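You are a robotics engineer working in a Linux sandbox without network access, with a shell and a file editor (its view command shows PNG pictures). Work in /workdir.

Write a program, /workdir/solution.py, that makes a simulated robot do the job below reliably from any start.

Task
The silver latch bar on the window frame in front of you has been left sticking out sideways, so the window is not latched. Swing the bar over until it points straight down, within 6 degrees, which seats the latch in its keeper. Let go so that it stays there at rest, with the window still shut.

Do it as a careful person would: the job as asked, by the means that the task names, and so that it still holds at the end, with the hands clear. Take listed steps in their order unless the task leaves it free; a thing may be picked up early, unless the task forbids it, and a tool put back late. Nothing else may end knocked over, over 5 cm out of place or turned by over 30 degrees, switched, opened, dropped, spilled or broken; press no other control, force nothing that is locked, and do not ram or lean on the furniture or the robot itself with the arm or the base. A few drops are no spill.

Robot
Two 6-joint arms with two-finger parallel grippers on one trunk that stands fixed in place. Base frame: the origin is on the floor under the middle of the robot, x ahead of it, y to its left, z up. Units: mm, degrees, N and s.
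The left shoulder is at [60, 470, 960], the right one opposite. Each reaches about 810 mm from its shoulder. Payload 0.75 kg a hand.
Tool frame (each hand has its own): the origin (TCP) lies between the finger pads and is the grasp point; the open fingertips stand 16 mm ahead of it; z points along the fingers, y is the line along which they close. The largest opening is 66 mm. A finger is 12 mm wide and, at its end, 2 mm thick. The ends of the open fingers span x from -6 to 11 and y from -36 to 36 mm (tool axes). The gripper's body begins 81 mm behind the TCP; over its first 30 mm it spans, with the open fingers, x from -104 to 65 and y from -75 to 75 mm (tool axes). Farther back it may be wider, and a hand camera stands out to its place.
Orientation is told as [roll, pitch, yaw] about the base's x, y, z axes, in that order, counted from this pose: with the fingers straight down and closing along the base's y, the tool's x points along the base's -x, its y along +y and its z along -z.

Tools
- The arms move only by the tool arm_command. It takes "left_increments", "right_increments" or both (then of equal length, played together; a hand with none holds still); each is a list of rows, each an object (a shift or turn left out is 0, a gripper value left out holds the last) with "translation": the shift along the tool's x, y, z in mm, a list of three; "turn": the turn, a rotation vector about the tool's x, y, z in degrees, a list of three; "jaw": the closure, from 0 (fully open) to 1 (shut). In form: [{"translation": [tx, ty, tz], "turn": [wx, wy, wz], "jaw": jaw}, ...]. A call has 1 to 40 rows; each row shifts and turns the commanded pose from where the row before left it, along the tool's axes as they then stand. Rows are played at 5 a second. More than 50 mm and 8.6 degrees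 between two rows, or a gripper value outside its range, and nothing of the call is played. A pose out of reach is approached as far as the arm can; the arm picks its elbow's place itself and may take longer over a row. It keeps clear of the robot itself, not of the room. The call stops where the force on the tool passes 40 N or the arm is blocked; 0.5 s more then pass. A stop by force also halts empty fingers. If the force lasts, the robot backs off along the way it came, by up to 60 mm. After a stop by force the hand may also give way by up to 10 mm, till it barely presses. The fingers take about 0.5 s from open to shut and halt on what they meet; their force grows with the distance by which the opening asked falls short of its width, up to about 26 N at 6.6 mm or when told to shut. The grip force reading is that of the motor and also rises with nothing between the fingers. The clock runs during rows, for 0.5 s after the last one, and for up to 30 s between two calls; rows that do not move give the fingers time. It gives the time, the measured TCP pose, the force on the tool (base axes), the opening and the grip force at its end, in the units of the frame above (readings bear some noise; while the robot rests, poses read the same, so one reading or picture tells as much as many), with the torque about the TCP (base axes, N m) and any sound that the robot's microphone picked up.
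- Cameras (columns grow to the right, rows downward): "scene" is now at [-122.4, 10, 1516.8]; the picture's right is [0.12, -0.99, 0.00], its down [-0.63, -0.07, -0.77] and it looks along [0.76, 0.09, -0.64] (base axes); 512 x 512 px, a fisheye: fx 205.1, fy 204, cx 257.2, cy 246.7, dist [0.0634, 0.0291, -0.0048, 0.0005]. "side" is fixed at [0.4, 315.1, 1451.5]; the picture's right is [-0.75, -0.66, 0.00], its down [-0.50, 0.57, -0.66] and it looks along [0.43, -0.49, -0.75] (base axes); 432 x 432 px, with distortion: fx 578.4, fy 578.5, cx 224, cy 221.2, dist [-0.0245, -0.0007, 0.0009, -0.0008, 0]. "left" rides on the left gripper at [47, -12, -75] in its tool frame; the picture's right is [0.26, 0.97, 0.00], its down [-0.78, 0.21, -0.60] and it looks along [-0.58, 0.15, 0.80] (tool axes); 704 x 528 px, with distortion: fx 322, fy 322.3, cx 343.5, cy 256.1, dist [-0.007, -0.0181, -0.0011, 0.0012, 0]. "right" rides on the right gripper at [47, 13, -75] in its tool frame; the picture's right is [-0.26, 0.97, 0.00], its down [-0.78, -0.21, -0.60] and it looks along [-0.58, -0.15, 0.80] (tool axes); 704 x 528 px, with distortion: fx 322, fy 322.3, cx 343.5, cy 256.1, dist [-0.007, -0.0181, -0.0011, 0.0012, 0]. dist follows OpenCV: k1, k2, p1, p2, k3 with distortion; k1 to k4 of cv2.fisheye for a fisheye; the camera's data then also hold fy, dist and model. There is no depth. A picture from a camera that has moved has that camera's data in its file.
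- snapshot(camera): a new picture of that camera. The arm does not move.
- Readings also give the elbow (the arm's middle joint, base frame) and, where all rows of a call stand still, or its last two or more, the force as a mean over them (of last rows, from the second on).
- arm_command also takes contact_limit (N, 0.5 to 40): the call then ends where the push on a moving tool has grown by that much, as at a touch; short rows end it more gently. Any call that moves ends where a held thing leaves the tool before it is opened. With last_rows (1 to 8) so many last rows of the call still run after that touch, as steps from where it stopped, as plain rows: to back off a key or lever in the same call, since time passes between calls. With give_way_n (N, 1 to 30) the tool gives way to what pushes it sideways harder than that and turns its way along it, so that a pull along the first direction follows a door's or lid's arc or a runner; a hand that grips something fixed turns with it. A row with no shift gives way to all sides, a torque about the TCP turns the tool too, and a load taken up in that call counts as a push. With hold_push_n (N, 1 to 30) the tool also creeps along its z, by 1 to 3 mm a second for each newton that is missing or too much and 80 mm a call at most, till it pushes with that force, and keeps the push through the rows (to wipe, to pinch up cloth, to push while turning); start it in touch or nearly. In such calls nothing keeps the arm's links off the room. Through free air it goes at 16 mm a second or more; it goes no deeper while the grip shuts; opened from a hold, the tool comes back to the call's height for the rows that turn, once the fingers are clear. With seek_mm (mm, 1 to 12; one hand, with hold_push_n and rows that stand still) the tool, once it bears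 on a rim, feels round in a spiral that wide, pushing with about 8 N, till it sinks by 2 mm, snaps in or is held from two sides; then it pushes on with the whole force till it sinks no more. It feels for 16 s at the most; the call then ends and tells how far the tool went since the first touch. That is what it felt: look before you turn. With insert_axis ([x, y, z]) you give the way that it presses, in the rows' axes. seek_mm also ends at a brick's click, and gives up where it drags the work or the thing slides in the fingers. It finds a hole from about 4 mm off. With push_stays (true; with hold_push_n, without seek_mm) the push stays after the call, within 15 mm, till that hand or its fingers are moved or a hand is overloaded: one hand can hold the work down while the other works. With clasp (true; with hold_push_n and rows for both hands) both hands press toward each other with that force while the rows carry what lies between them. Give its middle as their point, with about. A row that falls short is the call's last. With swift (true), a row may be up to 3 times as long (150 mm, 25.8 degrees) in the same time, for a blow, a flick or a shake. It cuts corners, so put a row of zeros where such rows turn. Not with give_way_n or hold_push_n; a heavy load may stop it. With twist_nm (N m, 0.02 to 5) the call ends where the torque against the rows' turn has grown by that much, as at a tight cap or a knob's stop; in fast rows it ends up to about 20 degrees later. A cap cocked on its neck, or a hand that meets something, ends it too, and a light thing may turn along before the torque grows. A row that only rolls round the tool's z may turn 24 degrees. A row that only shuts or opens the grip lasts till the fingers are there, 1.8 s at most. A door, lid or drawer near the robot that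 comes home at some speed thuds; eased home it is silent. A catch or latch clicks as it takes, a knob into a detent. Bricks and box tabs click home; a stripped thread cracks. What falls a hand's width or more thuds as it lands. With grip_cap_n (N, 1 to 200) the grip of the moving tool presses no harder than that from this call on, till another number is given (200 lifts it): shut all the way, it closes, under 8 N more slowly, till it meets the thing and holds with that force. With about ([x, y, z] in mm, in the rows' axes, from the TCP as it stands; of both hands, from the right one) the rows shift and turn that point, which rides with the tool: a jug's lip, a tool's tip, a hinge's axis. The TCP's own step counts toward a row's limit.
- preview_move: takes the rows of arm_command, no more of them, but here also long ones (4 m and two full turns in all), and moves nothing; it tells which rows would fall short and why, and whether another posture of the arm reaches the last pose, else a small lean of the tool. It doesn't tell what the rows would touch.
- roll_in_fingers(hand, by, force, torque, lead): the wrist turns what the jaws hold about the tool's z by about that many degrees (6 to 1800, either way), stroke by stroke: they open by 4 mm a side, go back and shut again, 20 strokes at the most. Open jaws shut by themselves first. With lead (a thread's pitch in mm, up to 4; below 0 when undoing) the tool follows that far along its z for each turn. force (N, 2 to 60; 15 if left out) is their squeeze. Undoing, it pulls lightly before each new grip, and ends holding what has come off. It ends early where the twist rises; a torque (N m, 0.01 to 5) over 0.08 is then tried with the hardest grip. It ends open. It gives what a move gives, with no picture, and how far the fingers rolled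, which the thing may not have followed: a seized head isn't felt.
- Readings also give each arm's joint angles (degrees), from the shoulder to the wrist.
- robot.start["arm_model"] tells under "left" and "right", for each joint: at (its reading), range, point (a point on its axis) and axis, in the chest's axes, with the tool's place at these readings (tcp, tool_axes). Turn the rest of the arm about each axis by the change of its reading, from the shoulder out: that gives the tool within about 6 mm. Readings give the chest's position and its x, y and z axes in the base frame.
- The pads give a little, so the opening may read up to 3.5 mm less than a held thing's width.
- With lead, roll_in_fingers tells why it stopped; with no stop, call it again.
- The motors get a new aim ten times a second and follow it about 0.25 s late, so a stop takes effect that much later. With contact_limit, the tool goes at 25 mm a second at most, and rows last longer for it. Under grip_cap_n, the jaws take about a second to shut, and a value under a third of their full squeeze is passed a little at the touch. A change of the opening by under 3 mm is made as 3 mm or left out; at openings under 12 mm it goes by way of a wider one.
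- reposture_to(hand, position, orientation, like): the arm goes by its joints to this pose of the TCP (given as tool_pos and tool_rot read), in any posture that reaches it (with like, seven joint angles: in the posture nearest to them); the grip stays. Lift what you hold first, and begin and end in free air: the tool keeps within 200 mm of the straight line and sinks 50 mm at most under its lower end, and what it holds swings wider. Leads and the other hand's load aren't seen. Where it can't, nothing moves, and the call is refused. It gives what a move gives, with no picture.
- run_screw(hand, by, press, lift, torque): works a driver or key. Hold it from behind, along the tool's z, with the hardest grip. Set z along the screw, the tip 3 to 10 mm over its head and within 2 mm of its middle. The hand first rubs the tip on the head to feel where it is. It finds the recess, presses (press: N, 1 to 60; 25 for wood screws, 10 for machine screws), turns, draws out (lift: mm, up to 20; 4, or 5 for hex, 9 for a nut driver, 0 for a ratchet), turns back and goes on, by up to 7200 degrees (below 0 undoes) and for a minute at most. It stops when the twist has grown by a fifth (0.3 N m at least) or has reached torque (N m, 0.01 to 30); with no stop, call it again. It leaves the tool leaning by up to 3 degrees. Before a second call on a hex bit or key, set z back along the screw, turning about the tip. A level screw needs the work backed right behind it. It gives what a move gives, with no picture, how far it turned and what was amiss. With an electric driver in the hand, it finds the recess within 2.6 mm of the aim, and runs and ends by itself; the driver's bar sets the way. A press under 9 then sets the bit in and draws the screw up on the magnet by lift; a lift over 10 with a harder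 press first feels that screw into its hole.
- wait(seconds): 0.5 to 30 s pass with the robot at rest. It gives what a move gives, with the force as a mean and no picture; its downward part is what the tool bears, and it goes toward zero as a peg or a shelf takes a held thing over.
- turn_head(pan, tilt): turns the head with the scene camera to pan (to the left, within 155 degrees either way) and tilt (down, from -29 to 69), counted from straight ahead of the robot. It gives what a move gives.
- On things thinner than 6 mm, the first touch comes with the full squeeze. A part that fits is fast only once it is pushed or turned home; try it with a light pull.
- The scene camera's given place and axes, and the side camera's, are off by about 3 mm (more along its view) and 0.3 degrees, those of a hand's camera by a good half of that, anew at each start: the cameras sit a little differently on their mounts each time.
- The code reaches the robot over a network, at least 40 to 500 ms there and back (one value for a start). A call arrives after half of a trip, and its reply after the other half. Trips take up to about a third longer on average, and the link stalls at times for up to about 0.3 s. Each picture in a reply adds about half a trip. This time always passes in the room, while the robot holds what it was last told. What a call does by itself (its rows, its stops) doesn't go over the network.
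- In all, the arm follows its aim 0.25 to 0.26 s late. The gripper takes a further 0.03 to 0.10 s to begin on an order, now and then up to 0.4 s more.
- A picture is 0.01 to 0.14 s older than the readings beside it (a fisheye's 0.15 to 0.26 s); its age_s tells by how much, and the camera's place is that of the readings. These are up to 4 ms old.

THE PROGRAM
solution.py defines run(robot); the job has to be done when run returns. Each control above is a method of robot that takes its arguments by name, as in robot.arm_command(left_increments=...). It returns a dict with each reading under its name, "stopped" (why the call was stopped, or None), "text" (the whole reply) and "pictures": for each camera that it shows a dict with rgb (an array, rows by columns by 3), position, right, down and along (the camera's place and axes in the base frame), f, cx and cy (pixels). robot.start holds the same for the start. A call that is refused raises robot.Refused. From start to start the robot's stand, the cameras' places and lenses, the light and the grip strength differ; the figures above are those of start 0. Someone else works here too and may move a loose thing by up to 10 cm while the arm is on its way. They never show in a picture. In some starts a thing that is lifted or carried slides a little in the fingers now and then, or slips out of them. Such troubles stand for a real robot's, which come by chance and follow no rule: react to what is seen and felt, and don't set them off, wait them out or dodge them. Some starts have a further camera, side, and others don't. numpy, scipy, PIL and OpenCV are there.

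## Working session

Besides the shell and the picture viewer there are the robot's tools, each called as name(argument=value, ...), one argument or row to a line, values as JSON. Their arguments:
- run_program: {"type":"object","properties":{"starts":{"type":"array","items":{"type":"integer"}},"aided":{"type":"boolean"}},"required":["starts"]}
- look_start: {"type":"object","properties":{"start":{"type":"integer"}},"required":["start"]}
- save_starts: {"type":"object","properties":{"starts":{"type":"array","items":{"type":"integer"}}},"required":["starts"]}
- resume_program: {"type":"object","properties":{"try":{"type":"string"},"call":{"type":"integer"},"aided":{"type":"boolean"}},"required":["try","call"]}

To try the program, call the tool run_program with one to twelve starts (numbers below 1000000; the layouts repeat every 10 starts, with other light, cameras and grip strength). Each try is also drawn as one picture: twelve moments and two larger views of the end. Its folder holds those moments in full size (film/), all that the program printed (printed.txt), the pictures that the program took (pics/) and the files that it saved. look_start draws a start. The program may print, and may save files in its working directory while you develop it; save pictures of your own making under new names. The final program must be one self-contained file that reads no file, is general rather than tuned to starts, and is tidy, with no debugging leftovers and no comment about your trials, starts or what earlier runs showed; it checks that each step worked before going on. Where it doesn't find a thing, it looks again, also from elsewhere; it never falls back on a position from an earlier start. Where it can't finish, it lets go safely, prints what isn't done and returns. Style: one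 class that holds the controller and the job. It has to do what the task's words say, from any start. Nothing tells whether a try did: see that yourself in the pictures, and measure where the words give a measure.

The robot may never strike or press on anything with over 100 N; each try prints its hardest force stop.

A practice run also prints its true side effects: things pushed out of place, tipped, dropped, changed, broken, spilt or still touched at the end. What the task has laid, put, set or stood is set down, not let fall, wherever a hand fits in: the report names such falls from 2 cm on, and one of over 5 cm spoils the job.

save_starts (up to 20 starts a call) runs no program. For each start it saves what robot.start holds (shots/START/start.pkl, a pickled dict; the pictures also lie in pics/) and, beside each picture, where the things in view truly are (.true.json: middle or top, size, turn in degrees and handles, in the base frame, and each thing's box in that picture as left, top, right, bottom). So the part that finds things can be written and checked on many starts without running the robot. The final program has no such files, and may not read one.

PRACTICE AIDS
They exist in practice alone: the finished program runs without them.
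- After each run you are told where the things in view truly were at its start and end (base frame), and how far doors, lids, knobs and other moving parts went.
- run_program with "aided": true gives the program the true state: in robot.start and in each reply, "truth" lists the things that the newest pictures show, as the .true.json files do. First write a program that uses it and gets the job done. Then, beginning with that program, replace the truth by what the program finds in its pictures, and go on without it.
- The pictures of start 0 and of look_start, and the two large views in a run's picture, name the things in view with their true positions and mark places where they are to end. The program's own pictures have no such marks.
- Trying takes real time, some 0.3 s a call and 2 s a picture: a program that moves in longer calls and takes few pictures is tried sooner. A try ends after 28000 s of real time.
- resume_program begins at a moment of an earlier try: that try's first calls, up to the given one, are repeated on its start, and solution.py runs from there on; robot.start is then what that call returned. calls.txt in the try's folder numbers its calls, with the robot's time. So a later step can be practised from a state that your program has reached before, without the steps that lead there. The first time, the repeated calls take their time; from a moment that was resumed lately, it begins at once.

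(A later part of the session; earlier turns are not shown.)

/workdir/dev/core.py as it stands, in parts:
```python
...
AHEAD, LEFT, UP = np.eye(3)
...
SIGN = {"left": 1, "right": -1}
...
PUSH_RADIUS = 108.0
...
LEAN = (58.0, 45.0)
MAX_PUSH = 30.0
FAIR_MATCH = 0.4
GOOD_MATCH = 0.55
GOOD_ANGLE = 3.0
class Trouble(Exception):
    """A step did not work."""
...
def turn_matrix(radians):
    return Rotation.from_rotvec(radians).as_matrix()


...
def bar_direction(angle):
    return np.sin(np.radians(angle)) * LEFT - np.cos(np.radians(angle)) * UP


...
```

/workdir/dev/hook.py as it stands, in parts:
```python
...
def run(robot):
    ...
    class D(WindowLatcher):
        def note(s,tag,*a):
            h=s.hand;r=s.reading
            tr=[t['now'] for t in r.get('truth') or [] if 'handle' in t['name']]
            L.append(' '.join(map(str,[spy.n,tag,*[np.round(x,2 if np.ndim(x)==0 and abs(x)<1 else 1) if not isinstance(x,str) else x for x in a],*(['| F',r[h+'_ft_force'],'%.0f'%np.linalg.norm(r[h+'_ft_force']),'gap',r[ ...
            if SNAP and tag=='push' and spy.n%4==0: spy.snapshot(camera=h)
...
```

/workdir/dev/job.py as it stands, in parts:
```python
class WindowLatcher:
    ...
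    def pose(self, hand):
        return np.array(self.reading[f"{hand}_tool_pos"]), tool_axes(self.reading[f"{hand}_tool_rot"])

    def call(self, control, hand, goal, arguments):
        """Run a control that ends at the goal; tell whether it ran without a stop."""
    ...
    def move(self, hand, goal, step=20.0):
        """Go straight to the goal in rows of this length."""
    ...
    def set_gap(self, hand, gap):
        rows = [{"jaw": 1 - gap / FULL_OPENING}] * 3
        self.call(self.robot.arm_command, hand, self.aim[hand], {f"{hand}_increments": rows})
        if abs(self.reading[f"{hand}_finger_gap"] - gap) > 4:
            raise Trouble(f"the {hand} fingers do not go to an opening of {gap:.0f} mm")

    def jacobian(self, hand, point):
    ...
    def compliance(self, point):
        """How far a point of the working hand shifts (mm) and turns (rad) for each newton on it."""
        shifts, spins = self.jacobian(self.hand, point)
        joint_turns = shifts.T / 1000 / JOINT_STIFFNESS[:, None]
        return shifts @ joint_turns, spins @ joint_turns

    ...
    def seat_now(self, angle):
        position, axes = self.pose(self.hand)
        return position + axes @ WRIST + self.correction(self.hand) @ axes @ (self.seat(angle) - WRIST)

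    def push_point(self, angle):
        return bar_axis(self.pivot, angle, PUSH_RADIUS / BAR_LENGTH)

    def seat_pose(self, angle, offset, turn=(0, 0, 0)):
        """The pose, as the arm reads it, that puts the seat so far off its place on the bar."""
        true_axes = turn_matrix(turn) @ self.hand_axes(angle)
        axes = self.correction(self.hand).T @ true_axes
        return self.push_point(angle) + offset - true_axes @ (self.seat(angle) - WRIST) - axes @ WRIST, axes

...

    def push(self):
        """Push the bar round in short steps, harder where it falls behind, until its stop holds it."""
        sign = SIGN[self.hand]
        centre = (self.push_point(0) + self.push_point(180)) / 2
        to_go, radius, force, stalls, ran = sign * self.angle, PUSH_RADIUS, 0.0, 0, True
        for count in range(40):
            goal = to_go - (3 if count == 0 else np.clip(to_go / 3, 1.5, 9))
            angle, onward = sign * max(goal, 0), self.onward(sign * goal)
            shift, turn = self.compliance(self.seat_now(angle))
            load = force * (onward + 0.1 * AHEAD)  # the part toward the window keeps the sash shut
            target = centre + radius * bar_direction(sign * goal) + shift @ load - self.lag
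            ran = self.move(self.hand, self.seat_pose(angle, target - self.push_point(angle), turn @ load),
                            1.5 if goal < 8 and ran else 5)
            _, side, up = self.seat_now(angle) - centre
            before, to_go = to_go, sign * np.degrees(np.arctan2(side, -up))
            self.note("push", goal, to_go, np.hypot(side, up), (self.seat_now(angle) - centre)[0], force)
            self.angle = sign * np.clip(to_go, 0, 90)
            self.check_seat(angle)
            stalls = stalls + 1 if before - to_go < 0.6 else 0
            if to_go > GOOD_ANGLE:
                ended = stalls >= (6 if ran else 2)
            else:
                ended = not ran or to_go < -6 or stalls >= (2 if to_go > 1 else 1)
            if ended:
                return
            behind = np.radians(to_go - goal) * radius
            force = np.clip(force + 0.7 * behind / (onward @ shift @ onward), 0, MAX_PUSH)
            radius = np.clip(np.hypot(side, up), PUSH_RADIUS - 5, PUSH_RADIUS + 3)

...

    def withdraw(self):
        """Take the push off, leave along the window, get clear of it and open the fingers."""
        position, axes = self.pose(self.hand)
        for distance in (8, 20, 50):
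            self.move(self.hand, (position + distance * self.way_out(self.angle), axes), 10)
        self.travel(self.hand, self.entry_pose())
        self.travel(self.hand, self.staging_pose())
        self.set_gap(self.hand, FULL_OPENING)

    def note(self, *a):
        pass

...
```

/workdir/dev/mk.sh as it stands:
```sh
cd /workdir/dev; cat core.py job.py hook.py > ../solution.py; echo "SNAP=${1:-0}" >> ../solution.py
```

```bash
cd /workdir/dev && python3 - <<'EOF'
s=open('job.py').read()
def rep(a,b):
    global s
    assert s.count(a)==1,a
    s=s.replace(a,b)
a=s.index('    def push(self)');b=s.index('    def withdraw')
s=s[:a]+'''    def bear(self, goal, radius, onward_force, shutting_force, step):
        """Aim the notch at a place on the bar's circle, and beyond it by what the arm yields to these forces."""
        sign = SIGN[self.hand]
        angle = sign * max(goal, 0)
        shift, turn = self.compliance(self.seat_now(angle))
        load = onward_force * self.onward(sign * goal) + shutting_force * AHEAD
        offset = radius * bar_direction(sign * goal) - PUSH_RADIUS * bar_direction(angle) + shift @ load - self.lag
        return self.move(self.hand, self.seat_pose(angle, offset, turn @ load), step)

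    def feel_bar(self, near):
        """The degrees still to go and the radius at which the notch bears, from the arm's readings."""
        sign = SIGN[self.hand]
        centre = (self.push_point(0) + self.push_point(180)) / 2
        aside, side, up = self.seat_now(sign * max(near, 0)) - centre
        to_go = sign * np.degrees(np.arctan2(side, -up))
        self.angle = sign * np.clip(to_go, 0, 90)
        self.note("push", near, to_go, np.hypot(side, up), aside, self.pivot[0])
        if abs(aside) > 7:
            self.pivot = self.pivot - 4 * np.sign(aside) * AHEAD
            raise Trouble("the bar slipped out of the fingertips")
        self.pivot = self.pivot + 0.3 * aside * AHEAD  # the bar guides the notch, and so shows where it truly is
        return to_go, np.clip(np.hypot(side, up), PUSH_RADIUS - 5, PUSH_RADIUS + 3)

    def push(self):
        """Push the bar round in short steps, harder where it falls behind, until its stop holds it.

        A part of the push goes toward the window: the latch only enters its keeper while the sash is fully shut.
        """
        to_go, radius, force, stalls, ran = abs(self.angle), PUSH_RADIUS, 0.0, 0, True
        for count in range(40):
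            if not ran:
                self.bear(to_go, radius, 3.0, 7.0, 5)
            before, goal = to_go, to_go - (3 if count == 0 else np.clip(to_go / 3, 1.5, 9))
            ran = self.bear(goal, radius, force, SHUTTING_SHARE * force, 1.5 if goal < 8 and ran else 5)
            to_go, radius = self.feel_bar(goal)
            self.note("force", force)
            stalls = stalls + 1 if before - to_go < 0.6 else 0
            if to_go > GOOD_ANGLE:
                ended = stalls >= (6 if ran else 2)
            else:
                ended = not ran or to_go < -6 or stalls >= (2 if to_go > 1 else 1)
            if ended:
                return
            if ran:
                onward = self.onward(self.angle)
                yielding = onward @ self.compliance(self.seat_now(self.angle))[0] @ onward
                force = np.clip(force + 0.7 * np.radians(to_go - goal) * radius / yielding, 0, MAX_PUSH)

'''+s[b:]
open('job.py','w').write(s)
s=open('core.py').read()
rep('''MAX_PUSH = 30.0
''','''MAX_PUSH = 30.0
SHUTTING_SHARE = 0.4
''')
open('core.py','w').write(s)
s=open('hook.py').read()
rep('''tr=[t['now'] for t in r.get('truth') or [] if 'handle' in t['name']]''','''tr=[(t['now'],t['pivot'][0]) for t in r.get('truth') or [] if 'handle' in t['name']]
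            if tag=='force': L[-1]+=' f %.1f'%a[0];return''')
open('hook.py','w').write(s)
EOF
cat > summ.py <<'EOF'
import sys,glob,re
for d in sorted(glob.glob('/workdir/runs/%s_*'%sys.argv[1]),key=lambda d:int(d.split('start')[1])):
    L=open(d+'/notes.txt').read().split('\n');P=[l for l in L if ' push ' in l]
    def f(l):
        t=l.split();F=eval(re.search(r'F (\[.*?\])',l)[1]);T=eval(re.search(r'T (\[.*?\])',l)[1]);fo=re.search(r' f (\S+)',l)
        return '%s%s r%.0f x%s%+.1f f%s Fx%.0f F%s g%s'%(t[3],'/%.0f@%d'%T[0] if T else '',float(t[4]),round(float(t[6])-float(P[0].split()[6])),float(t[5]),fo and fo[1],F[0],t[t.index('gap')-1],t[t.index('gap')+1])
    print(d.split('_')[-1],'found',[re.findall(r'(?:found|90.0) (0\.\d+)',l) for l in L if ' found ' in l],'sight',[l.split()[3] for l in L if ' sight ' in l],'near',sum(' near ' in l for l in L),'push',len(P),'stops',sum('passed its' in l for l in L),'meas',[(l.split()[2],l.split()[-1]) for l in L if ' measure ' in l])
    if len(P)>9: print('    ',' | '.join(f(P[k]) for k in ((1,3,5,-3,-2,-1) if len(sys.argv)<3 else range(len(P)))))
EOF
./mk.sh 0
```

```text
(no output)
```

run_program(
  starts=[1,3,5,6,8,10,11,12],
  aided=true,
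)

```text
start 1: the program ran to its end; ended at 72 s after 41 calls; force stops 1, the hardest at 40 N; side effects: none; picture: runs/013_start1/film.png
truly, at the start (base frame, mm): left window handle middle [329.0, 17.0, 768.0], turned to 90.0 degrees (shut 0.0, open 90.0); left window sash middle [405.0, 420.0, 1165.0], turned to 0.0 degrees (shut 0.0, open 80.0)
truly, at the end (base frame, mm): left window handle middle [329.0, -25.0, 727.0], turned to -0.0 degrees (shut 0.0, open 90.0); left window sash middle [405.0, 420.0, 1165.0], turned to 0.0 degrees (shut 0.0, open 80.0)
truly, parts that move: left window handle turns from 0 (shut) to 90 (open) degrees: 90 at the start, -0 to 90 on the way, -0 at the end; left window sash turns from 0 (shut) to 80 (open) degrees: 0 at the start, 0 to 0 on the way, 0 at the end
  !! 30 ['stopped in row 2 (left hand): the force on the tool passed its limit at 40 N (the readings are from after the stop); the commanded pose is now the m
Latched: the bar stands 0.0 degrees from straight down.

start 3: the program ran to its end; ended at 77 s after 43 calls; force stops 1, the hardest at 40 N; side effects: none; picture: runs/013_start3/film.png
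truly, at the start (base frame, mm): left window handle middle [379.0, -33.0, 768.0], turned to 90.0 degrees (shut 0.0, open 90.0); left window sash middle [455.0, 370.0, 1165.0], turned to 0.0 degrees (shut 0.0, open 80.0)
truly, at the end (base frame, mm): left window handle middle [379.0, -75.0, 727.0], turned to -0.0 degrees (shut 0.0, open 90.0); left window sash middle [455.0, 370.0, 1165.0], turned to -0.0 degrees (shut 0.0, open 80.0)
truly, parts that move: left window handle turns from 0 (shut) to 90 (open) degrees: 90 at the start, -0 to 90 on the way, -0 at the end; left window sash turns from 0 (shut) to 80 (open) degrees: 0 at the start, 0 to 0 on the way, -0 at the end
  !! 32 ['stopped in row 3 (left hand): the force on the tool passed its limit at 40 N (the readings are from after the stop); the commanded pose is now the m
Latched: the bar stands 0.2 degrees from straight down.

start 5: the program ran to its end; ended at 79 s after 40 calls; force stops 1, the hardest at 40 N; side effects: none; picture: runs/013_start5/film.png
truly, at the start (base frame, mm): left window handle middle [329.0, -33.0, 768.0], turned to 90.0 degrees (shut 0.0, open 90.0); left window sash middle [405.0, 370.0, 1165.0], turned to 0.0 degrees (shut 0.0, open 80.0)
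truly, at the end (base frame, mm): left window handle middle [329.0, -75.0, 727.0], turned to -0.0 degrees (shut 0.0, open 90.0); left window sash middle [405.0, 370.0, 1165.0], turned to 0.0 degrees (shut 0.0, open 80.0)
truly, parts that move: left window handle turns from 0 (shut) to 90 (open) degrees: 90 at the start, -0 to 90 on the way, -0 at the end; left window sash turns from 0 (shut) to 80 (open) degrees: 0 at the start, 0 to 0 on the way, 0 at the end
  !! 29 ['stopped in row 4 (left hand): the force on the tool passed its limit at 40 N (the readings are from after the stop); the commanded pose is now the m
Latched: the bar stands 0.5 degrees from straight down.

start 6: the program ran to its end; ended at 67 s after 46 calls; force stops 1, the hardest at 40 N; side effects: none; picture: runs/013_start6/film.png
truly, at the start (base frame, mm): left window handle middle [379.0, -33.0, 768.0], turned to 90.0 degrees (shut 0.0, open 90.0); left window sash middle [455.0, 370.0, 1165.0], turned to 0.0 degrees (shut 0.0, open 80.0)
truly, at the end (base frame, mm): left window handle middle [379.0, -75.0, 727.0], turned to -0.0 degrees (shut 0.0, open 90.0); left window sash middle [455.0, 370.0, 1165.0], turned to -0.0 degrees (shut 0.0, open 80.0)
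truly, parts that move: left window handle turns from 0 (shut) to 90 (open) degrees: 90 at the start, -0 to 90 on the way, -0 at the end; left window sash turns from 0 (shut) to 80 (open) degrees: 0 at the start, 0 to 0 on the way, -0 at the end
  !! 35 ['stopped in row 3 (left hand): the force on the tool passed its limit at 40 N (the readings are from after the stop); the commanded pose is now the m
Latched: the bar stands 0.0 degrees from straight down.

start 8: the program ran to its end; ended at 60 s after 40 calls; force stops 1, the hardest at 40 N; side effects: none; picture: runs/013_start8/film.png
truly, at the start (base frame, mm): left window handle middle [329.0, -33.0, 768.0], turned to 90.0 degrees (shut 0.0, open 90.0); left window sash middle [405.0, 370.0, 1165.0], turned to 0.0 degrees (shut 0.0, open 80.0)
truly, at the end (base frame, mm): left window handle middle [329.0, -75.0, 727.0], turned to -0.0 degrees (shut 0.0, open 90.0); left window sash middle [405.0, 370.0, 1165.0], turned to 0.0 degrees (shut 0.0, open 80.0)
truly, parts that move: left window handle turns from 0 (shut) to 90 (open) degrees: 90 at the start, -0 to 90 on the way, -0 at the end; left window sash turns from 0 (shut) to 80 (open) degrees: 0 at the start, 0 to 0 on the way, 0 at the end
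  !! 29 ['stopped in row 3 (left hand): the force on the tool passed its limit at 40 N (the readings are from after the stop); the commanded pose is now the m
Latched: the bar stands 0.0 degrees from straight down.

start 10: the program ran to its end; ended at 76 s after 43 calls; force stops 1, the hardest at 40 N; side effects: none; picture: runs/013_start10/film.png
truly, at the start (base frame, mm): left window handle middle [379.0, -33.0, 768.0], turned to 90.0 degrees (shut 0.0, open 90.0); left window sash middle [455.0, 370.0, 1165.0], turned to 0.0 degrees (shut 0.0, open 80.0)
truly, at the end (base frame, mm): left window handle middle [379.0, -75.0, 727.0], turned to -0.0 degrees (shut 0.0, open 90.0); left window sash middle [455.0, 370.0, 1165.0], turned to 0.0 degrees (shut 0.0, open 80.0)
truly, parts that move: left window handle turns from 0 (shut) to 90 (open) degrees: 90 at the start, -0 to 90 on the way, -0 at the end; left window sash turns from 0 (shut) to 80 (open) degrees: 0 at the start, 0 to 0 on the way, 0 at the end
  !! 32 ['stopped in row 2 (left hand): the force on the tool passed its limit at 40 N (the readings are from after the stop); the commanded pose is now the m
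Latched: the bar stands 0.1 degrees from straight down.

start 11: the program ran to its end; ended at 64 s after 43 calls; force stops 1, the hardest at 40 N; side effects: none; picture: runs/013_start11/film.png
truly, at the start (base frame, mm): left window handle middle [329.0, 17.0, 768.0], turned to 90.0 degrees (shut 0.0, open 90.0); left window sash middle [405.0, 420.0, 1165.0], turned to 0.0 degrees (shut 0.0, open 80.0)
truly, at the end (base frame, mm): left window handle middle [329.0, -25.0, 727.0], turned to 0.0 degrees (shut 0.0, open 90.0); left window sash middle [405.0, 420.0, 1165.0], turned to 0.0 degrees (shut 0.0, open 80.0)
truly, parts that move: left window handle turns from 0 (shut) to 90 (open) degrees: 90 at the start, -0 to 90 on the way, 0 at the end; left window sash turns from 0 (shut) to 80 (open) degrees: 0 at the start, 0 to 0 on the way, 0 at the end
  !! 32 ['stopped in row 3 (left hand): the force on the tool passed its limit at 40 N (the readings are from after the stop); the commanded pose is now the m
Latched: the bar stands 0.6 degrees from straight down.

start 12: the program ran to its end; ended at 63 s after 42 calls; force stops 1, the hardest at 40 N; side effects: none; picture: runs/013_start12/film.png
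truly, at the start (base frame, mm): left window handle middle [329.0, -33.0, 768.0], turned to 90.0 degrees (shut 0.0, open 90.0); left window sash middle [405.0, 370.0, 1165.0], turned to 0.0 degrees (shut 0.0, open 80.0)
truly, at the end (base frame, mm): left window handle middle [329.0, -75.0, 727.0], turned to -0.0 degrees (shut 0.0, open 90.0); left window sash middle [405.0, 370.0, 1165.0], turned to -0.0 degrees (shut 0.0, open 80.0)
truly, parts that move: left window handle turns from 0 (shut) to 90 (open) degrees: 90 at the start, -0 to 90 on the way, -0 at the end; left window sash turns from 0 (shut) to 80 (open) degrees: 0 at the start, 0 to 0 on the way, -0 at the end
  !! 31 ['heard: thud', 'stopped in row 3 (left hand): the force on the tool passed its limit at 40 N (the readings are from after the stop); the commanded po
Latched: the bar stands 0.6 degrees from straight down.
```

```bash
cd /workdir && python3 dev/summ.py 013
```

```text
start1 found [['0.67', '0.73']] sight ['0.7', '0.79', '0.72'] near 3 push 15 stops 1 meas [('0.76', '0.34'), ('0.82', '-0.35')]
     84.6/83@363 r101 x0-0.3 f2.4 Fx-13 F26 g9.0 | 69.9/68@363 r100 x0-0.0 f5.6 Fx-8 F23 g9.0 | 54.0/52@363 r100 x0+0.4 f8.8 Fx-9 F26 g9.0 | 2.7/1@363 r100 x1+0.2 f5.5 Fx-13 F33 g9.0 | 1.9/-0@363 r102 x1+0.3 f4.7 Fx-14 F38 g9.3 | 1.9/-0@363 r103 x1+0.2 f5.3 Fx-0 F2 g9.9
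start3 found [['0.62', '0.86']] sight ['0.76', '0.78', '0.75'] near 4 push 16 stops 1 meas [('0.74', '0.75'), ('0.7', '-0.28')]
     85.6/85@413 r104 x0-0.2 f2.1 Fx-7 F22 g9.2 | 71.7/71@413 r104 x0+0.2 f5.5 Fx-7 F20 g8.9 | 56.3/55@413 r104 x0+0.1 f8.2 Fx-6 F22 g8.9 | 3.3/2@413 r102 x0-0.0 f14.1 Fx-13 F34 g9.6 | 1.3/0@413 r101 x0-0.2 f13.4 Fx-14 F35 g9.6 | 1.1/-0@413 r101 x0-0.0 f13.0 Fx-2 F5 g9.6
start5 found [['0.66', '0.88']] sight ['0.75', '0.77', '0.68'] near 3 push 14 stops 1 meas [('0.8', '0.31'), ('0.75', '-1.3')]
     86.0/85@363 r101 x0+2.1 f2.2 Fx-9 F24 g9.4 | 72.7/71@363 r100 x2+1.6 f6.1 Fx-6 F21 g9.5 | 55.9/54@363 r100 x2+1.3 f9.5 Fx-7 F24 g9.5 | 5.6/4@363 r98 x5+1.0 f4.4 Fx-10 F32 g10.1 | 2.0/0@363 r100 x5+0.7 f3.3 Fx-12 F34 g10.1 | 1.7/-0@363 r100 x5+0.5 f2.0 Fx0 F3 g10.0
start6 found [['0.62', '0.84']] sight ['0.79', '0.83', '0.78'] near 6 push 17 stops 1 meas [('0.69', '-0.87'), ('0.75', '0.89')]
     83.4/84@413 r105 x0-1.4 f1.5 Fx-10 F24 g8.1 | 68.5/69@413 r104 x-1-1.0 f4.2 Fx-7 F23 g7.8 | 52.5/53@413 r105 x-2-1.1 f6.6 Fx-8 F25 g7.8 | 2.3/2@413 r105 x-4-0.5 f12.6 Fx-14 F36 g8.1 | 0.39/0@413 r105 x-5-0.4 f12.5 Fx-15 F37 g8.1 | 0.35/-0@413 r105 x-5-0.4 f12.1 Fx1 F2 g8.1
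start8 found [['0.67', '0.84']] sight ['0.72', '0.74', '0.72'] near 3 push 14 stops 1 meas [('0.75', '-0.62'), ('0.75', '0.68')]
     85.6/85@363 r101 x0+0.6 f2.0 Fx-8 F23 g9.5 | 72.4/72@363 r100 x0+0.0 f6.1 Fx-6 F21 g9.5 | 56.6/56@363 r100 x0+0.1 f9.5 Fx-9 F24 g9.9 | 7.0/6@363 r98 x1+0.1 f8.0 Fx-11 F33 g9.9 | 3.2/3@363 r98 x1+0.0 f7.1 Fx-13 F35 g9.9 | 1.1/-0@363 r100 x1-0.2 f5.9 Fx2 F3 g8.8
start10 found [['0.63', '0.86']] sight ['0.8', '0.84', '0.82'] near 6 push 14 stops 1 meas [('0.74', '-0.66'), ('0.75', '0.82')]
     84.2/84@413 r99 x0+0.4 f1.8 Fx-10 F19 g11.6 | 71.7/71@413 r98 x0+0.2 f5.6 Fx-12 F25 g9.4 | 55.8/55@413 r98 x0+0.4 f8.5 Fx-13 F27 g9.7 | 3.7/1@413 r98 x1-0.1 f6.0 Fx-11 F23 g0.0 | 2.0/1@413 r103 x1+0.2 f3.4 Fx-15 F35 g9.4 | 1.1/-0@413 r105 x1+0.1 f3.3 Fx2 F2 g10.2
start11 found [['0.72', '0.76']] sight ['0.73', '0.78', '0.74'] near 4 push 16 stops 1 meas [('0.71', '0.04'), ('0.69', '1.2')]
     84.2/84@363 r104 x0-0.0 f2.1 Fx-8 F24 g7.9 | 70.6/70@363 r103 x0-0.1 f5.8 Fx-7 F22 g7.6 | 55.1/54@363 r103 x0+0.2 f9.8 Fx-8 F23 g7.6 | 3.4/3@363 r102 x1-0.1 f15.8 Fx-14 F33 g7.9 | 1.7/1@363 r101 x1-0.1 f15.1 Fx-15 F33 g7.9 | 0.7/-0@363 r101 x1+0.3 f14.9 Fx1 F2 g7.9
start12 found [['0.68', '0.89']] sight ['0.73', '0.76', '0.75'] near 5 push 14 stops 1 meas [('0.78', '0.33'), ('0.77', '0.8')]
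     85.0/84@363 r103 x0-1.4 f2.2 Fx-9 F25 g10.0 | 71.5/70@363 r102 x-1-0.8 f5.8 Fx-8 F25 g10.0 | 56.3/55@363 r101 x-2-0.7 f9.5 Fx-7 F25 g10.0 | 7.9/5@363 r100 x-3-0.5 f13.6 Fx-13 F36 g8.4 | 4.3/2@363 r99 x-3-0.5 f12.3 Fx-13 F36 g8.4 | 2.6/-0@363 r99 x-3-0.3 f11.5 Fx0 F2 g8.4
```

```bash
cd /workdir && cut -c1-170 runs/013_start10/notes.txt; python3 - <<'EOF'
import pickle
for run in ('013_start10','007_start10','013_start12'):
    log=pickle.load(open('runs/%s/log.pkl'%run,'rb'))
    print([(r['left_finger_gap'],r['left_gripper_force']) for t,r,_ in log[10:38] if 'left_finger_gap' in r])
EOF
```

```text
2 look left [ 2.5 -1.6 -1.8] [ 2.4 -1.6 -1.8]
4 look right [-2.   2.2  1. ] [-2.   2.2  1. ]
4 found 0.63 [408.7 -70.2 765.2] 90.0 0.86 [401.8 -74.  768.2] 90.0
7 look left [ 2.2 -1.7 -2.1] [ 2.3 -1.6 -2.1]
7 sight 140 0.8 [409.2 -69.9 764.4]
9 look left [ 2.2 -1.5 -2.2] [ 2.2 -1.5 -2.2]
9 sight 105 0.84 [409.7 -70.5 764.9]
11 look left [ 2.2 -1.5 -2.2] [ 2.2 -1.5 -2.2]
11 sight 75 0.82 [409.8 -70.1 765.4]
11 tips [ 1.  -4.4  1. ]
13 near 38 [-0.7 -0.5 -0.6] | F [-7.4, 11.0, 5.3] 14 gap 8.5 q [ 28 -69 -16] T [(90.0, 413.0)]
14 near 22 [-0.2 -0.4  1. ] | F [-5.1, 5.4, 6.0] 10 gap 8.5 q [ 30 -63 -16] T [(90.0, 413.0)]
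15 near 13 [-1.3 -0.3 -0.5] | F [-5.6, 6.3, 6.9] 11 gap 8.5 q [ 31 -59 -17] T [(90.0, 413.0)]
16 near 11 [-1.3  0.5 -1.2] | F [-8.1, 8.2, 7.8] 14 gap 8.5 q [ 32 -59 -17] T [(90.0, 413.0)]
17 near 9 [-1.1  0.3  0.8] | F [-7.8, 7.5, 8.0] 13 gap 8.5 q [ 32 -59 -17] T [(90.0, 413.0)]
18 near 7 [ 0.4 -0.5 -0.5] | F [-8.2, 7.5, 8.0] 14 gap 8.5 q [ 32 -59 -18] T [(90.0, 413.0)]
19 push 87.0 90.4 103.9 0.72 409.8 | F [-6.1, 6.7, 9.7] 13 gap 9.1 q [ 34 -53 -19] T [(90.0, 413.0)] f 0.0
20 push 81.4 84.2 99.1 0.41 410.0 | F [-9.6, 9.7, 12.8] 19 gap 11.6 q [ 36 -49 -21] T [(84.1, 413.0)] f 1.8
21 push 75.2 78.5 98.6 0.55 410.1 | F [-12.4, 12.6, 19.5] 26 gap 9.0 q [ 38 -45 -22] T [(77.9, 413.0)] f 3.4
22 push 69.5 71.7 98.4 0.16 410.3 | F [-11.9, 11.0, 19.0] 25 gap 9.4 q [ 40 -42 -24] T [(70.9, 413.0)] f 5.6
23 push 62.7 63.9 98.2 -0.02 410.3 | F [-11.4, 11.9, 20.6] 26 gap 9.5 q [ 43 -39 -26] T [(63.2, 413.0)] f 7.3
24 push 54.9 55.8 97.8 0.41 410.3 | F [-13.3, 13.1, 19.3] 27 gap 9.7 q [ 46 -36 -29] T [(54.9, 413.0)] f 8.5
25 push 46.8 47.0 97.4 0.33 410.4 | F [-12.8, 15.3, 20.6] 29 gap 9.8 q [ 49 -34 -30] T [(46.1, 413.0)] f 9.8
26 push 38.0 38.3 97.1 0.39 410.5 | F [-14.2, 20.0, 20.7] 32 gap 9.8 q [ 52 -32 -32] T [(37.1, 413.0)] f 10.1
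27 push 29.3 28.9 96.6 0.35 410.6 | F [-14.5, 23.2, 19.6] 34 gap 9.8 q [ 55 -31 -32] T [(27.7, 413.0)] f 10.6
28 push 19.9 18.4 96.4 0.43 410.7 | F [-15.9, 25.8, 19.1] 36 gap 10.1 q [ 58 -30 -33] T [(17.0, 413.0)] f 9.9
29 push 12.3 10.4 96.0 0.4 410.9 | F [-16.6, 26.5, 19.5] 37 gap 10.1 q [ 60 -29 -33] T [(9.0, 413.0)] f 7.9
30 push 6.9 3.7 97.7 -0.09 411.0 | F [-11.0, 15.7, 12.3] 23 gap 0.0 q [ 61 -28 -33] T [(1.1, 413.0)] f 6.0
31 push 2.2 2.0 102.6 0.25 411.0 | F [-15.1, 26.0, 17.7] 35 gap 9.4 q [ 62 -28 -33] T [(0.8, 413.0)] f 3.4
  !! 32 ['stopped in row 2 (left hand): the force on the tool passed its limit at 40 N (the readings are from after the stop); the commanded pose is now the measured one'
32 push 0.53 1.1 104.8 0.13 411.0 | F [1.6, 1.7, -0.6] 2 gap 10.2 q [ 63 -28 -33] T [(-0.0, 413.0)] f 3.3
40 look right [-2.2  2.2  1. ] [-2.1  2.1  1. ]
40 measure 0.74 [ 0.1  0.1 -6.4] -0.66
42 look right [-2.2  2.2  1. ] [-2.2  2.1  1.1]
42 measure 0.75 [  5.7   0.9 -13.4] 0.82
[(8.5, 0.0), (8.5, 0.0), (8.5, 0.1), (8.5, 0.0), (8.5, 0.0), (8.5, 0.0), (8.5, 0.2), (9.1, 1.8), (11.6, 0.3), (9.0, 2.3), (9.4, 2.8), (9.5, 3.4), (9.7, 4.1), (9.8, 4.5), (9.8, 5.0), (9.8, 4.6), (10.1, 5.5), (10.1, 5.4), (0.0, 4.1), (9.4, 3.3), (10.2, 5.6), (8.2, 0.1), (8.2, 0.1), (8.2, 0.0), (8.2, 0.1), (8.2, 0.0), (66.0, 0.2)]
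[(8.5, 0.0), (8.5, 0.1), (8.5, 0.0), (8.5, 0.0), (8.5, 0.0), (8.5, 0.1), (9.2, 2.5), (11.9, 0.5), (8.9, 2.4), (9.1, 2.6), (9.4, 3.1), (9.4, 3.2), (9.5, 3.9), (9.5, 4.0), (9.7, 4.2), (9.8, 4.1), (9.8, 4.8), (10.0, 4.8), (10.1, 5.0), (7.1, 6.1), (8.6, 0.2), (8.6, 0.0), (8.6, 0.1), (8.6, 0.1), (8.6, 0.0), (65.8, 0.1), (65.8, 0.1)]
[(8.6, 0.0), (8.6, 0.0), (8.6, 0.1), (8.6, 0.1), (8.6, 0.1), (8.6, 0.0), (9.8, 2.6), (10.0, 3.3), (10.0, 3.8), (10.0, 3.7), (10.0, 3.4), (10.0, 3.7), (7.6, 1.5), (7.8, 2.0), (8.0, 2.3), (8.2, 2.6), (8.4, 3.5), (8.4, 3.3), (8.4, 3.1), (8.4, 3.2), (7.2, 0.1), (7.2, 0.0), (7.2, 0.1), (7.2, 0.0), (7.2, 0.0), (66.0, 0.0), (66.0, 0.0)]
```

```bash
cd /workdir/dev && python3 - <<'EOF'
s=open('job.py').read()
def rep(a,b):
    global s
    assert s.count(a)==1,a
    s=s.replace(a,b)
rep('''            ran = self.bear(goal, radius, force, SHUTTING_SHARE * force, 1.5 if goal < 8 and ran else 5)
''','''            shutting = force * np.interp(goal, (25, 50), SHUTTING_SHARE)
            ran = self.bear(goal, radius, force, shutting, 1.5 if goal < 8 and ran else 5)
''')
rep('''        self.call(self.robot.arm_command, hand, self.aim[hand], {f"{hand}_increments": rows})
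        if abs(self.reading[f"{hand}_finger_gap"] - gap) > 4:
            raise Trouble(f"the {hand} fingers do not go to an opening of {gap:.0f} mm")
''','''        for _ in range(3):
            self.call(self.robot.arm_command, hand, self.aim[hand], {f"{hand}_increments": rows})
            if abs(self.reading[f"{hand}_finger_gap"] - gap) < 3:
                return
        raise Trouble(f"the {hand} fingers do not go to an opening of {gap:.0f} mm")
''')
open('job.py','w').write(s)
s=open('core.py').read()
rep('''SHUTTING_SHARE = 0.4
''','''SHUTTING_SHARE = (0.15, 0.4)  # of the push, toward the window: with the latch in its keeper, and before
''')
open('core.py','w').write(s)
EOF
cat > ajar.py <<'EOF'

_bear=WindowLatcher.bear
def _b(self,goal,radius,f,sh,step):
    if not getattr(self,'jam',0) and goal>55: sh=-1.5
    r=_bear(self,goal,radius,f,sh,step)
    if not r: self.jam=1
    return r
WindowLatcher.bear=_b
EOF
./mk.sh 0; cat ajar.py >> ../solution.py
```

```text
(no output)
```

run_program(
  starts=[3,5,8,11],
  aided=true,
)

```text
start 3: the program ran to its end; ended at 174 s after 95 calls; force stops 9, the hardest at 48 N; side effects: none; picture: runs/014_start3/film.png
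truly, at the start (base frame, mm): left window handle middle [379.0, -33.0, 768.0], turned to 90.0 degrees (shut 0.0, open 90.0); left window sash middle [455.0, 370.0, 1165.0], turned to 0.0 degrees (shut 0.0, open 80.0)
truly, at the end (base frame, mm): left window handle middle [374.0, -36.0, 752.0], turned to 68.4 degrees (shut 0.0, open 90.0); left window sash middle [453.0, 370.0, 1165.0], turned to 0.3 degrees (shut 0.0, open 80.0)
truly, parts that move: left window handle turns from 0 (shut) to 90 (open) degrees: 90 at the start, 68.2 to 90 on the way, 68.4 at the end; left window sash turns from 0 (shut) to 80 (open) degrees: 0 at the start, 0 to 0.3 on the way, 0.3 at the end
  !! 21 ['stopped in row 4 (left hand): the force on the tool passed its limit at 40 N (the readings are from after the stop); the commanded pose is now the m
  !! 23 ['stopped in row 6 (left hand): the force on the tool passed its limit at 40 N (the readings are from after the stop); the commanded pose is now the m
  !! 24 ['stopped in row 3 (left hand): the held thing left the tool; the commanded pose is now the measured one']
  !! 25 ['stopped in row 5 (left hand): the force on the tool passed its limit at 40 N (the readings are from after the stop); the commanded pose is now the m
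  !! 26 ['stopped in row 1 (left hand): the held thing left the tool; the commanded pose is now the measured one']
  !! 43 ['stopped in row 4 (left hand): the force on the tool passed its limit at 40 N (the readings are from after the stop); the commanded pose is now the m
  !! 45 ['stopped in row 3 (left hand): the force on the tool passed its limit at 47 N (the readings are from after the stop); the commanded pose is now the m
  !! 63 ['stopped in row 4 (left hand): the force on the tool passed its limit at 41 N (the readings are from after the stop); the commanded pose is now the m
  !! 65 ['stopped in row 4 (left hand): the force on the tool passed its limit at 43 N (the readings are from after the stop); the commanded pose is now the m
  !! 82 ['stopped in row 4 (left hand): the force on the tool passed its limit at 42 N (the readings are from after the stop); the commanded pose is now the m
  !! 84 ['stopped in row 3 (left hand): the force on the tool passed its limit at 48 N (the readings are from after the stop); the commanded pose is now the m
Not done: the bar still stands 69 degrees from straight down.

start 5: the program ran to its end; ended at 180 s after 94 calls; force stops 8, the hardest at 48 N; side effects: none; picture: runs/014_start5/film.png
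truly, at the start (base frame, mm): left window handle middle [329.0, -33.0, 768.0], turned to 90.0 degrees (shut 0.0, open 90.0); left window sash middle [405.0, 370.0, 1165.0], turned to 0.0 degrees (shut 0.0, open 80.0)
truly, at the end (base frame, mm): left window handle middle [326.0, -36.0, 752.0], turned to 68.2 degrees (shut 0.0, open 90.0); left window sash middle [404.0, 370.0, 1165.0], turned to 0.2 degrees (shut 0.0, open 80.0)
truly, parts that move: left window handle turns from 0 (shut) to 90 (open) degrees: 90 at the start, 67.9 to 90 on the way, 68.2 at the end; left window sash turns from 0 (shut) to 80 (open) degrees: 0 at the start, 0 to 0.2 on the way, 0.2 at the end
  !! 21 ['stopped in row 3 (left hand): the force on the tool passed its limit at 45 N (the readings are from after the stop); the commanded pose is now the m
  !! 23 ['stopped in row 5 (left hand): the force on the tool passed its limit at 40 N (the readings are from after the stop); the commanded pose is now the m
  !! 25 ['stopped in row 6 (left hand): the force on the tool passed its limit at 40 N (the readings are from after the stop); the commanded pose is now the m
  !! 26 ['stopped in row 1 (left hand): the held thing left the tool; the commanded pose is now the measured one']
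  !! 43 ['stopped in row 2 (left hand): the force on the tool passed its limit at 41 N (the readings are from after the stop); the commanded pose is now the m
  !! 44 ['stopped in row 1 (left hand): the held thing left the tool; the commanded pose is now the measured one']
  !! 60 ['stopped in row 4 (left hand): the force on the tool passed its limit at 40 N (the readings are from after the stop); the commanded pose is now the m
  !! 62 ['stopped in row 4 (left hand): the force on the tool passed its limit at 40 N (the readings are from after the stop); the commanded pose is now the m
  !! 63 ['stopped in row 1 (left hand): the held thing left the tool; the commanded pose is now the measured one']
  !! 81 ['stopped in row 4 (left hand): the force on the tool passed its limit at 40 N (the readings are from after the stop); the commanded pose is now the m
  !! 83 ['stopped in row 4 (left hand): the force on the tool passed its limit at 48 N (the readings are from after the stop); the commanded pose is now the m
  !! 84 ['stopped in row 1 (left hand): the held thing left the tool; the commanded pose is now the measured one']
Not done: the bar still stands 69 degrees from straight down.

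start 8: the program ran to its end; ended at 134 s after 94 calls; force stops 5, the hardest at 43 N; side effects: none; picture: runs/014_start8/film.png
truly, at the start (base frame, mm): left window handle middle [329.0, -33.0, 768.0], turned to 90.0 degrees (shut 0.0, open 90.0); left window sash middle [405.0, 370.0, 1165.0], turned to 0.0 degrees (shut 0.0, open 80.0)
truly, at the end (base frame, mm): left window handle middle [326.0, -36.0, 752.0], turned to 68.1 degrees (shut 0.0, open 90.0); left window sash middle [404.0, 370.0, 1165.0], turned to 0.2 degrees (shut 0.0, open 80.0)
truly, parts that move: left window handle turns from 0 (shut) to 90 (open) degrees: 90 at the start, 68 to 90 on the way, 68.1 at the end; left window sash turns from 0 (shut) to 80 (open) degrees: 0 at the start, 0 to 0.2 on the way, 0.2 at the end
  !! 21 ['stopped in row 2 (left hand): the force on the tool passed its limit at 40 N (the readings are from after the stop); the commanded pose is now the m
  !! 22 ['stopped in row 2 (left hand): the held thing left the tool; the commanded pose is now the measured one']
  !! 23 ['stopped in row 6 (left hand): the force on the tool passed its limit at 41 N (the readings are from after the stop); the commanded pose is now the m
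  !! 24 ['stopped in row 1 (left hand): the held thing left the tool; the commanded pose is now the measured one']
  !! 43 ['stopped in row 2 (left hand): the force on the tool passed its limit at 43 N (the readings are from after the stop); the commanded pose is now the m
  !! 44 ['stopped in row 1 (left hand): the held thing left the tool; the commanded pose is now the measured one']
  !! 63 ['stopped in row 2 (left hand): the force on the tool passed its limit at 40 N (the readings are from after the stop); the commanded pose is now the m
  !! 64 ['stopped in row 1 (left hand): the held thing left the tool; the commanded pose is now the measured one']
  !! 81 ['stopped in row 2 (left hand): the force on the tool passed its limit at 41 N (the readings are from after the stop); the commanded pose is now the m
  !! 82 ['stopped in row 1 (left hand): the held thing left the tool; the commanded pose is now the measured one']
Not done: the bar still stands 69 degrees from straight down.

start 11: the program ran to its end; ended at 65 s after 45 calls; force stops 1, the hardest at 40 N; side effects: none; picture: runs/014_start11/film.png
truly, at the start (base frame, mm): left window handle middle [329.0, 17.0, 768.0], turned to 90.0 degrees (shut 0.0, open 90.0); left window sash middle [405.0, 420.0, 1165.0], turned to 0.0 degrees (shut 0.0, open 80.0)
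truly, at the end (base frame, mm): left window handle middle [329.0, -25.0, 727.0], turned to -0.0 degrees (shut 0.0, open 90.0); left window sash middle [405.0, 420.0, 1165.0], turned to 0.0 degrees (shut 0.0, open 80.0)
truly, parts that move: left window handle turns from 0 (shut) to 90 (open) degrees: 90 at the start, -0 to 90 on the way, -0 at the end; left window sash turns from 0 (shut) to 80 (open) degrees: 0 at the start, 0 to 0 on the way, 0 at the end
  !! 34 ['stopped in row 3 (left hand): the force on the tool passed its limit at 40 N (the readings are from after the stop); the commanded pose is now the m
Latched: the bar stands 0.2 degrees from straight down.
```

```bash
cd /workdir && python3 dev/summ.py 014 all
```

```text
start3 found [['0.62', '0.85']] sight ['0.72', '0.78', '0.76'] near 15 push 13 stops 9 meas [('0.82', '68.7'), ('0.79', '68.7'), ('0.84', '68.6'), ('0.82', '68.8'), ('0.83', '68.7'), ('0.8', '68.8'), ('0.81', '68.9'), ('0.78', '68.9')]
     91.5/90@413 r104 x0-2.2 f0.0 Fx-3 F14 g8.5 | 86.5/85@413 r103 x-1-1.3 f2.3 Fx-4 F22 g8.9 | 79.0/78@411 r103 x-1-2.8 f4.5 Fx-2 F17 g8.9 | 71.2/70@408 r103 x-2-4.3 f5.4 Fx-4 F19 g8.9 | 70.4/68@408 r101 x-3-1.7 f6.4 Fx2 F3 g9.2 | 70.1/68@408 r99 x-4-1.0 f6.4 Fx-2 F5 g10.7 | 69.6/68@408 r96 x-4-0.3 f6.4 Fx0 F2 g12.2 | 70.5/68@408 r107 x-4+0.8 f0.0 Fx-1 F5 g8.9 | 70.8/68@409 r106 x-4+1.4 f0.0 Fx-3 F8 g10.7 | 71.0/68@409 r109 x-3+2.1 f0.0 Fx-1 F5 g8.5 | 71.1/68@409 r108 x-3+1.5 f0.0 Fx-1 F6 g8.9 | 70.6/68@409 r106 x-2-0.4 f0.0 Fx-1 F4 g8.1 | 70.8/68@409 r105 x-2+0.1 f0.0 Fx6 F10 g10.7
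start5 found [['0.67', '0.87']] sight ['0.75', '0.8', '0.7'] near 13 push 13 stops 8 meas [('0.6', '69.9'), ('0.67', '68.6'), ('0.6', '67.5'), ('0.76', '68.4'), ('0.51', '71.7'), ('0.74', '68.6'), ('0.74', '68.4'), ('0.55', '68.7'), ('0.75', '69.8')]
     91.2/90@363 r104 x0-0.5 f0.0 Fx-3 F17 g8.4 | 85.6/84@363 r102 x0-1.1 f2.3 Fx-6 F22 g8.6 | 79.8/78@362 r102 x0-1.1 f4.3 Fx-5 F21 g9.2 | 72.2/70@360 r102 x-1-2.2 f6.4 Fx-1 F21 g9.1 | 70.1/68@360 r101 x-2-2.2 f7.7 Fx-2 F4 g7.9 | 70.5/68@360 r99 x-2+2.1 f7.7 Fx-3 F6 g8.6 | 70.0/68@360 r100 x-2+1.6 f7.7 Fx-2 F2 g10.6 | 69.7/68@360 r104 x-1+1.6 f0.0 Fx-15 F38 g11.4 | 69.7/68@360 r103 x-1+0.9 f3.2 Fx-3 F7 g11.3 | 69.5/68@360 r104 x0+0.7 f0.0 Fx-2 F4 g11.5 | 69.2/68@360 r102 x0+0.7 f0.0 Fx-2 F5 g13.2 | 69.3/68@360 r105 x0+0.6 f0.0 Fx1 F2 g11.6 | 69.4/68@360 r104 x0+0.5 f0.0 Fx-2 F7 g11.4
start8 found [['0.67', '0.82']] sight ['0.71', '0.76', '0.72'] near 12 push 13 stops 5 meas [('0.44', '77.0'), ('0.55', '69.6'), ('0.6', '68.9'), ('0.41', '75.6'), ('0.52', '69.9'), ('0.65', '68.9'), ('0.41', '69.7'), ('0.54', '69.0'), ('0.47', '70.9'), ('0.56', '68.8'), ('0.62', '68.6')]
     91.0/90@363 r103 x0-1.0 f0.0 Fx-5 F16 g8.8 | 87.2/86@363 r99 x0+0.5 f2.2 Fx-6 F23 g9.5 | 81.4/80@363 r99 x0-0.1 f5.1 Fx-4 F20 g9.5 | 74.7/74@362 r99 x0-1.1 f7.2 Fx-2 F21 g9.2 | 69.5/68@360 r98 x0-2.1 f9.1 Fx-11 F40 g9.9 | 69.4/68@360 r97 x-1-1.4 f12.6 Fx1 F3 g10.5 | 68.9/68@360 r94 x-2-0.8 f12.6 Fx-1 F4 g12.2 | 69.1/68@360 r105 x-2-0.5 f0.0 Fx-13 F32 g10.2 | 69.1/68@360 r104 x-2-0.4 f2.9 Fx-1 F5 g10.2 | 69.2/68@360 r104 x-2-0.3 f0.0 Fx-13 F33 g9.9 | 68.6/68@360 r102 x-2+0.0 f2.7 Fx3 F5 g13.3 | 69.4/68@360 r103 x-2-0.2 f0.0 Fx-13 F34 g8.8 | 69.2/68@360 r100 x-2-0.1 f2.9 Fx2 F2 g10.2
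start11 found [['0.71', '0.73']] sight ['0.76', '0.76', '0.74'] near 7 push 15 stops 1 meas [('0.72', '-0.71'), ('0.74', '1.1')]
     89.8/89@363 r108 x0-0.2 f0.0 Fx-12 F26 g7.9 | 83.5/83@363 r106 x0-0.4 f1.8 Fx-11 F25 g7.9 | 75.8/75@363 r106 x0-0.2 f3.8 Fx-6 F20 g7.9 | 68.2/68@363 r105 x0-0.1 f5.0 Fx-7 F22 g7.9 | 59.9/59@363 r105 x0-0.2 f6.6 Fx-6 F22 g7.6 | 51.8/51@363 r105 x0+0.0 f7.8 Fx-12 F27 g7.6 | 43.5/43@363 r104 x0+0.1 f9.5 Fx-12 F28 g7.9 | 35.0/34@363 r104 x0+0.1 f11.1 Fx-11 F29 g7.9 | 25.8/25@363 r104 x0+0.0 f12.3 Fx-10 F31 g7.9 | 18.0/17@363 r104 x0-0.0 f12.0 Fx-9 F31 g8.2 | 12.1/12@363 r104 x0-0.1 f13.0 Fx-10 F31 g8.2 | 8.2/8@363 r103 x0-0.1 f13.2 Fx-11 F33 g8.2 | 5.0/5@363 r103 x0-0.0 f13.3 Fx-10 F32 g8.2 | 2.2/2@363 r103 x0+0.2 f12.9 Fx-11 F32 g8.2 | 0.58/-0@363 r103 x0+0.1 f12.0 Fx-1 F2 g8.2
```

```bash
cd /workdir && cat > dev/probe.py <<'EOF'

def run(robot):
    w=WindowLatcher(robot);w.hand='left'
    p,a=w.pose('left');p0=p.copy()
    C,T=w.compliance(p+a@[5,0,20]) if 'arm_model' in robot.start else (None,None)
    for f in (3,6,9,12,15,18,21,24):
        load=f*AHEAD+2*bar_direction(-22)
        ok=w.move('left',(p0+C@load,turn_matrix(T@load)@a),5)
        r=w.reading;t=[x for x in r['truth'] if 'handle' in x['name']][0]
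        print(f,ok,(w.pose('left')[0]-p0).round(1),r['left_ft_force'],r['left_finger_gap'],t['now'],t['pivot'][0])
        if w.pose('left')[0][0]-p0[0]>14: break
EOF
cat dev/core.py dev/job.py dev/probe.py > solution.py; grep -n "" runs/014_start8/notes.txt | sed -n 10,24p | cut -c1-150
```

```text
10:11 tips [ 1.5 -2.1 -2. ]
11:13 near 38 [ 0.8  0.4 -1.3] | F [-6.6, 10.1, 4.1] 13 gap 8.5 q [ 25 -49 -12] T [(90.0, 363.0)]
12:14 near 22 [ 0.7 -0.4  0.6] | F [-4.2, 6.9, 7.2] 11 gap 8.5 q [ 27 -42 -13] T [(90.0, 363.0)]
13:15 near 13 [ 0.5 -0.5 -0.1] | F [-4.0, 7.0, 5.4] 10 gap 8.5 q [ 29 -38 -14] T [(90.0, 363.0)]
14:16 push 87.0 91.0 103.2 -1.0 367.3 | F [-4.7, 8.4, 12.5] 16 gap 8.8 q [ 31 -33 -18] T [(89.9, 363.0)] f 0.0
15:17 push 82.0 87.2 98.9 0.54 367.0 | F [-5.6, 12.0, 18.8] 23 gap 9.5 q [ 33 -30 -19] T [(86.2, 363.0)] f 2.2
16:18 push 78.2 81.4 98.9 -0.14 367.2 | F [-3.7, 8.5, 17.8] 20 gap 9.5 q [ 35 -29 -21] T [(80.3, 363.0)] f 5.1
17:19 push 72.4 74.7 98.7 -1.1 367.1 | F [-2.3, 8.6, 18.5] 21 gap 9.2 q [ 37 -26 -23] T [(73.6, 362.0)] f 7.2
18:20 push 65.7 69.5 97.8 -2.1 366.8 | F [-11.1, 21.5, 32.1] 40 gap 9.9 q [ 39 -25 -25] T [(68.4, 360.0)] f 9.1
19:  !! 21 ['stopped in row 2 (left hand): the force on the tool passed its limit at 40 N (the readings are from after the stop); the commanded pose i
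20:21 push 60.5 69.4 96.8 -1.4 366.2 | F [1.4, -1.0, 2.5] 3 gap 10.5 q [ 39 -25 -26] T [(68.2, 360.0)] f 12.6
21:  !! 22 ['stopped in row 2 (left hand): the held thing left the tool; the commanded pose is now the measured one']
22:  !! 23 ['stopped in row 6 (left hand): the force on the tool passed its limit at 41 N (the readings are from after the stop); the commanded pose i
23:23 push 60.4 68.9 94.3 -0.81 365.7 | F [-1.2, 2.0, 3.0] 4 gap 12.2 q [ 40 -24 -27] T [(68.2, 360.0)] f 12.6
24:  !! 24 ['stopped in row 1 (left hand): the held thing left the tool; the commanded pose is now the measured one']
```

resume_program(
  try="014_start3",
  call=21,
  aided=true,
)

```text
start 3: the program ran to its end; ended at 49 s after 7 calls; force stops 1, the hardest at 40 N; side effects: none; picture: runs/015_start3/film.png
truly, at the start (base frame, mm): left window handle middle [379.0, -33.0, 768.0], turned to 90.0 degrees (shut 0.0, open 90.0); left window sash middle [455.0, 370.0, 1165.0], turned to 0.0 degrees (shut 0.0, open 80.0)
truly, at the end (base frame, mm): left window handle middle [379.0, -36.0, 752.0], turned to 68.5 degrees (shut 0.0, open 90.0)
truly, parts that move: left window handle turns from 0 (shut) to 90 (open) degrees: 90 at the start, 68.5 to 90 on the way, 68.5 at the end; left window sash turns from 0 (shut) to 80 (open) degrees: 0 at the start, 0 to 0 on the way, 0 at the end
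3 True [ 0.1 -0.1 -0.1] [-1.8, 0.5, 2.5] 9.2 68.5 408.0
6 True [0.2 0.  0. ] [-8.1, 3.2, 2.6] 9.2 68.6 408.0
9 True [0.7 0.1 0.2] [-10.6, 3.3, 2.9] 9.6 68.6 408.0
12 True [1.3 0.3 0.3] [-12.5, 0.7, 4.2] 10.7 68.6 408.0
15 True [1.6 0.3 0.2] [-17.9, 7.7, 6.3] 11.1 68.6 408.0
18 True [2.1 0.3 0.3] [-24.5, 10.0, 6.1] 11.5 68.6 408.0
21 True [36.  15.9  5.7] [-2.0, 4.4, -3.3] 8.1 68.5 413.0
```

resume_program(
  try="014_start5",
  call=21,
  aided=true,
)

```text
start 5: the program ran to its end; ended at 50 s after 6 calls; force stops 1, the hardest at 45 N; side effects: none; picture: runs/016_start5/film.png
truly, at the start (base frame, mm): left window handle middle [329.0, -33.0, 768.0], turned to 90.0 degrees (shut 0.0, open 90.0); left window sash middle [405.0, 370.0, 1165.0], turned to 0.0 degrees (shut 0.0, open 80.0)
truly, at the end (base frame, mm): left window handle middle [325.0, -36.0, 752.0], turned to 68.3 degrees (shut 0.0, open 90.0)
truly, parts that move: left window handle turns from 0 (shut) to 90 (open) degrees: 90 at the start, 68 to 90 on the way, 68.3 at the end; left window sash turns from 0 (shut) to 80 (open) degrees: 0 at the start, 0 to 0 on the way, 0 at the end
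3 True [0.2 0.  0.2] [-3.2, -0.5, 2.2] 7.8 68.1 360.0
6 True [4.4 1.8 0.8] [-4.7, 0.9, 0.5] 8.4 68.1 360.0
9 True [5.2 1.7 0.6] [-10.9, 9.0, 3.5] 9.6 68.2 360.0
12 True [5.5 1.5 0.8] [-11.7, 5.3, 3.1] 9.8 68.2 360.0
15 True [6.2 1.5 1.1] [-15.0, 5.9, 6.0] 10.6 68.3 360.0
18 True [27.9  8.6  5.8] [-2.7, 4.6, -2.2] 8.2 68.3 360.0
```

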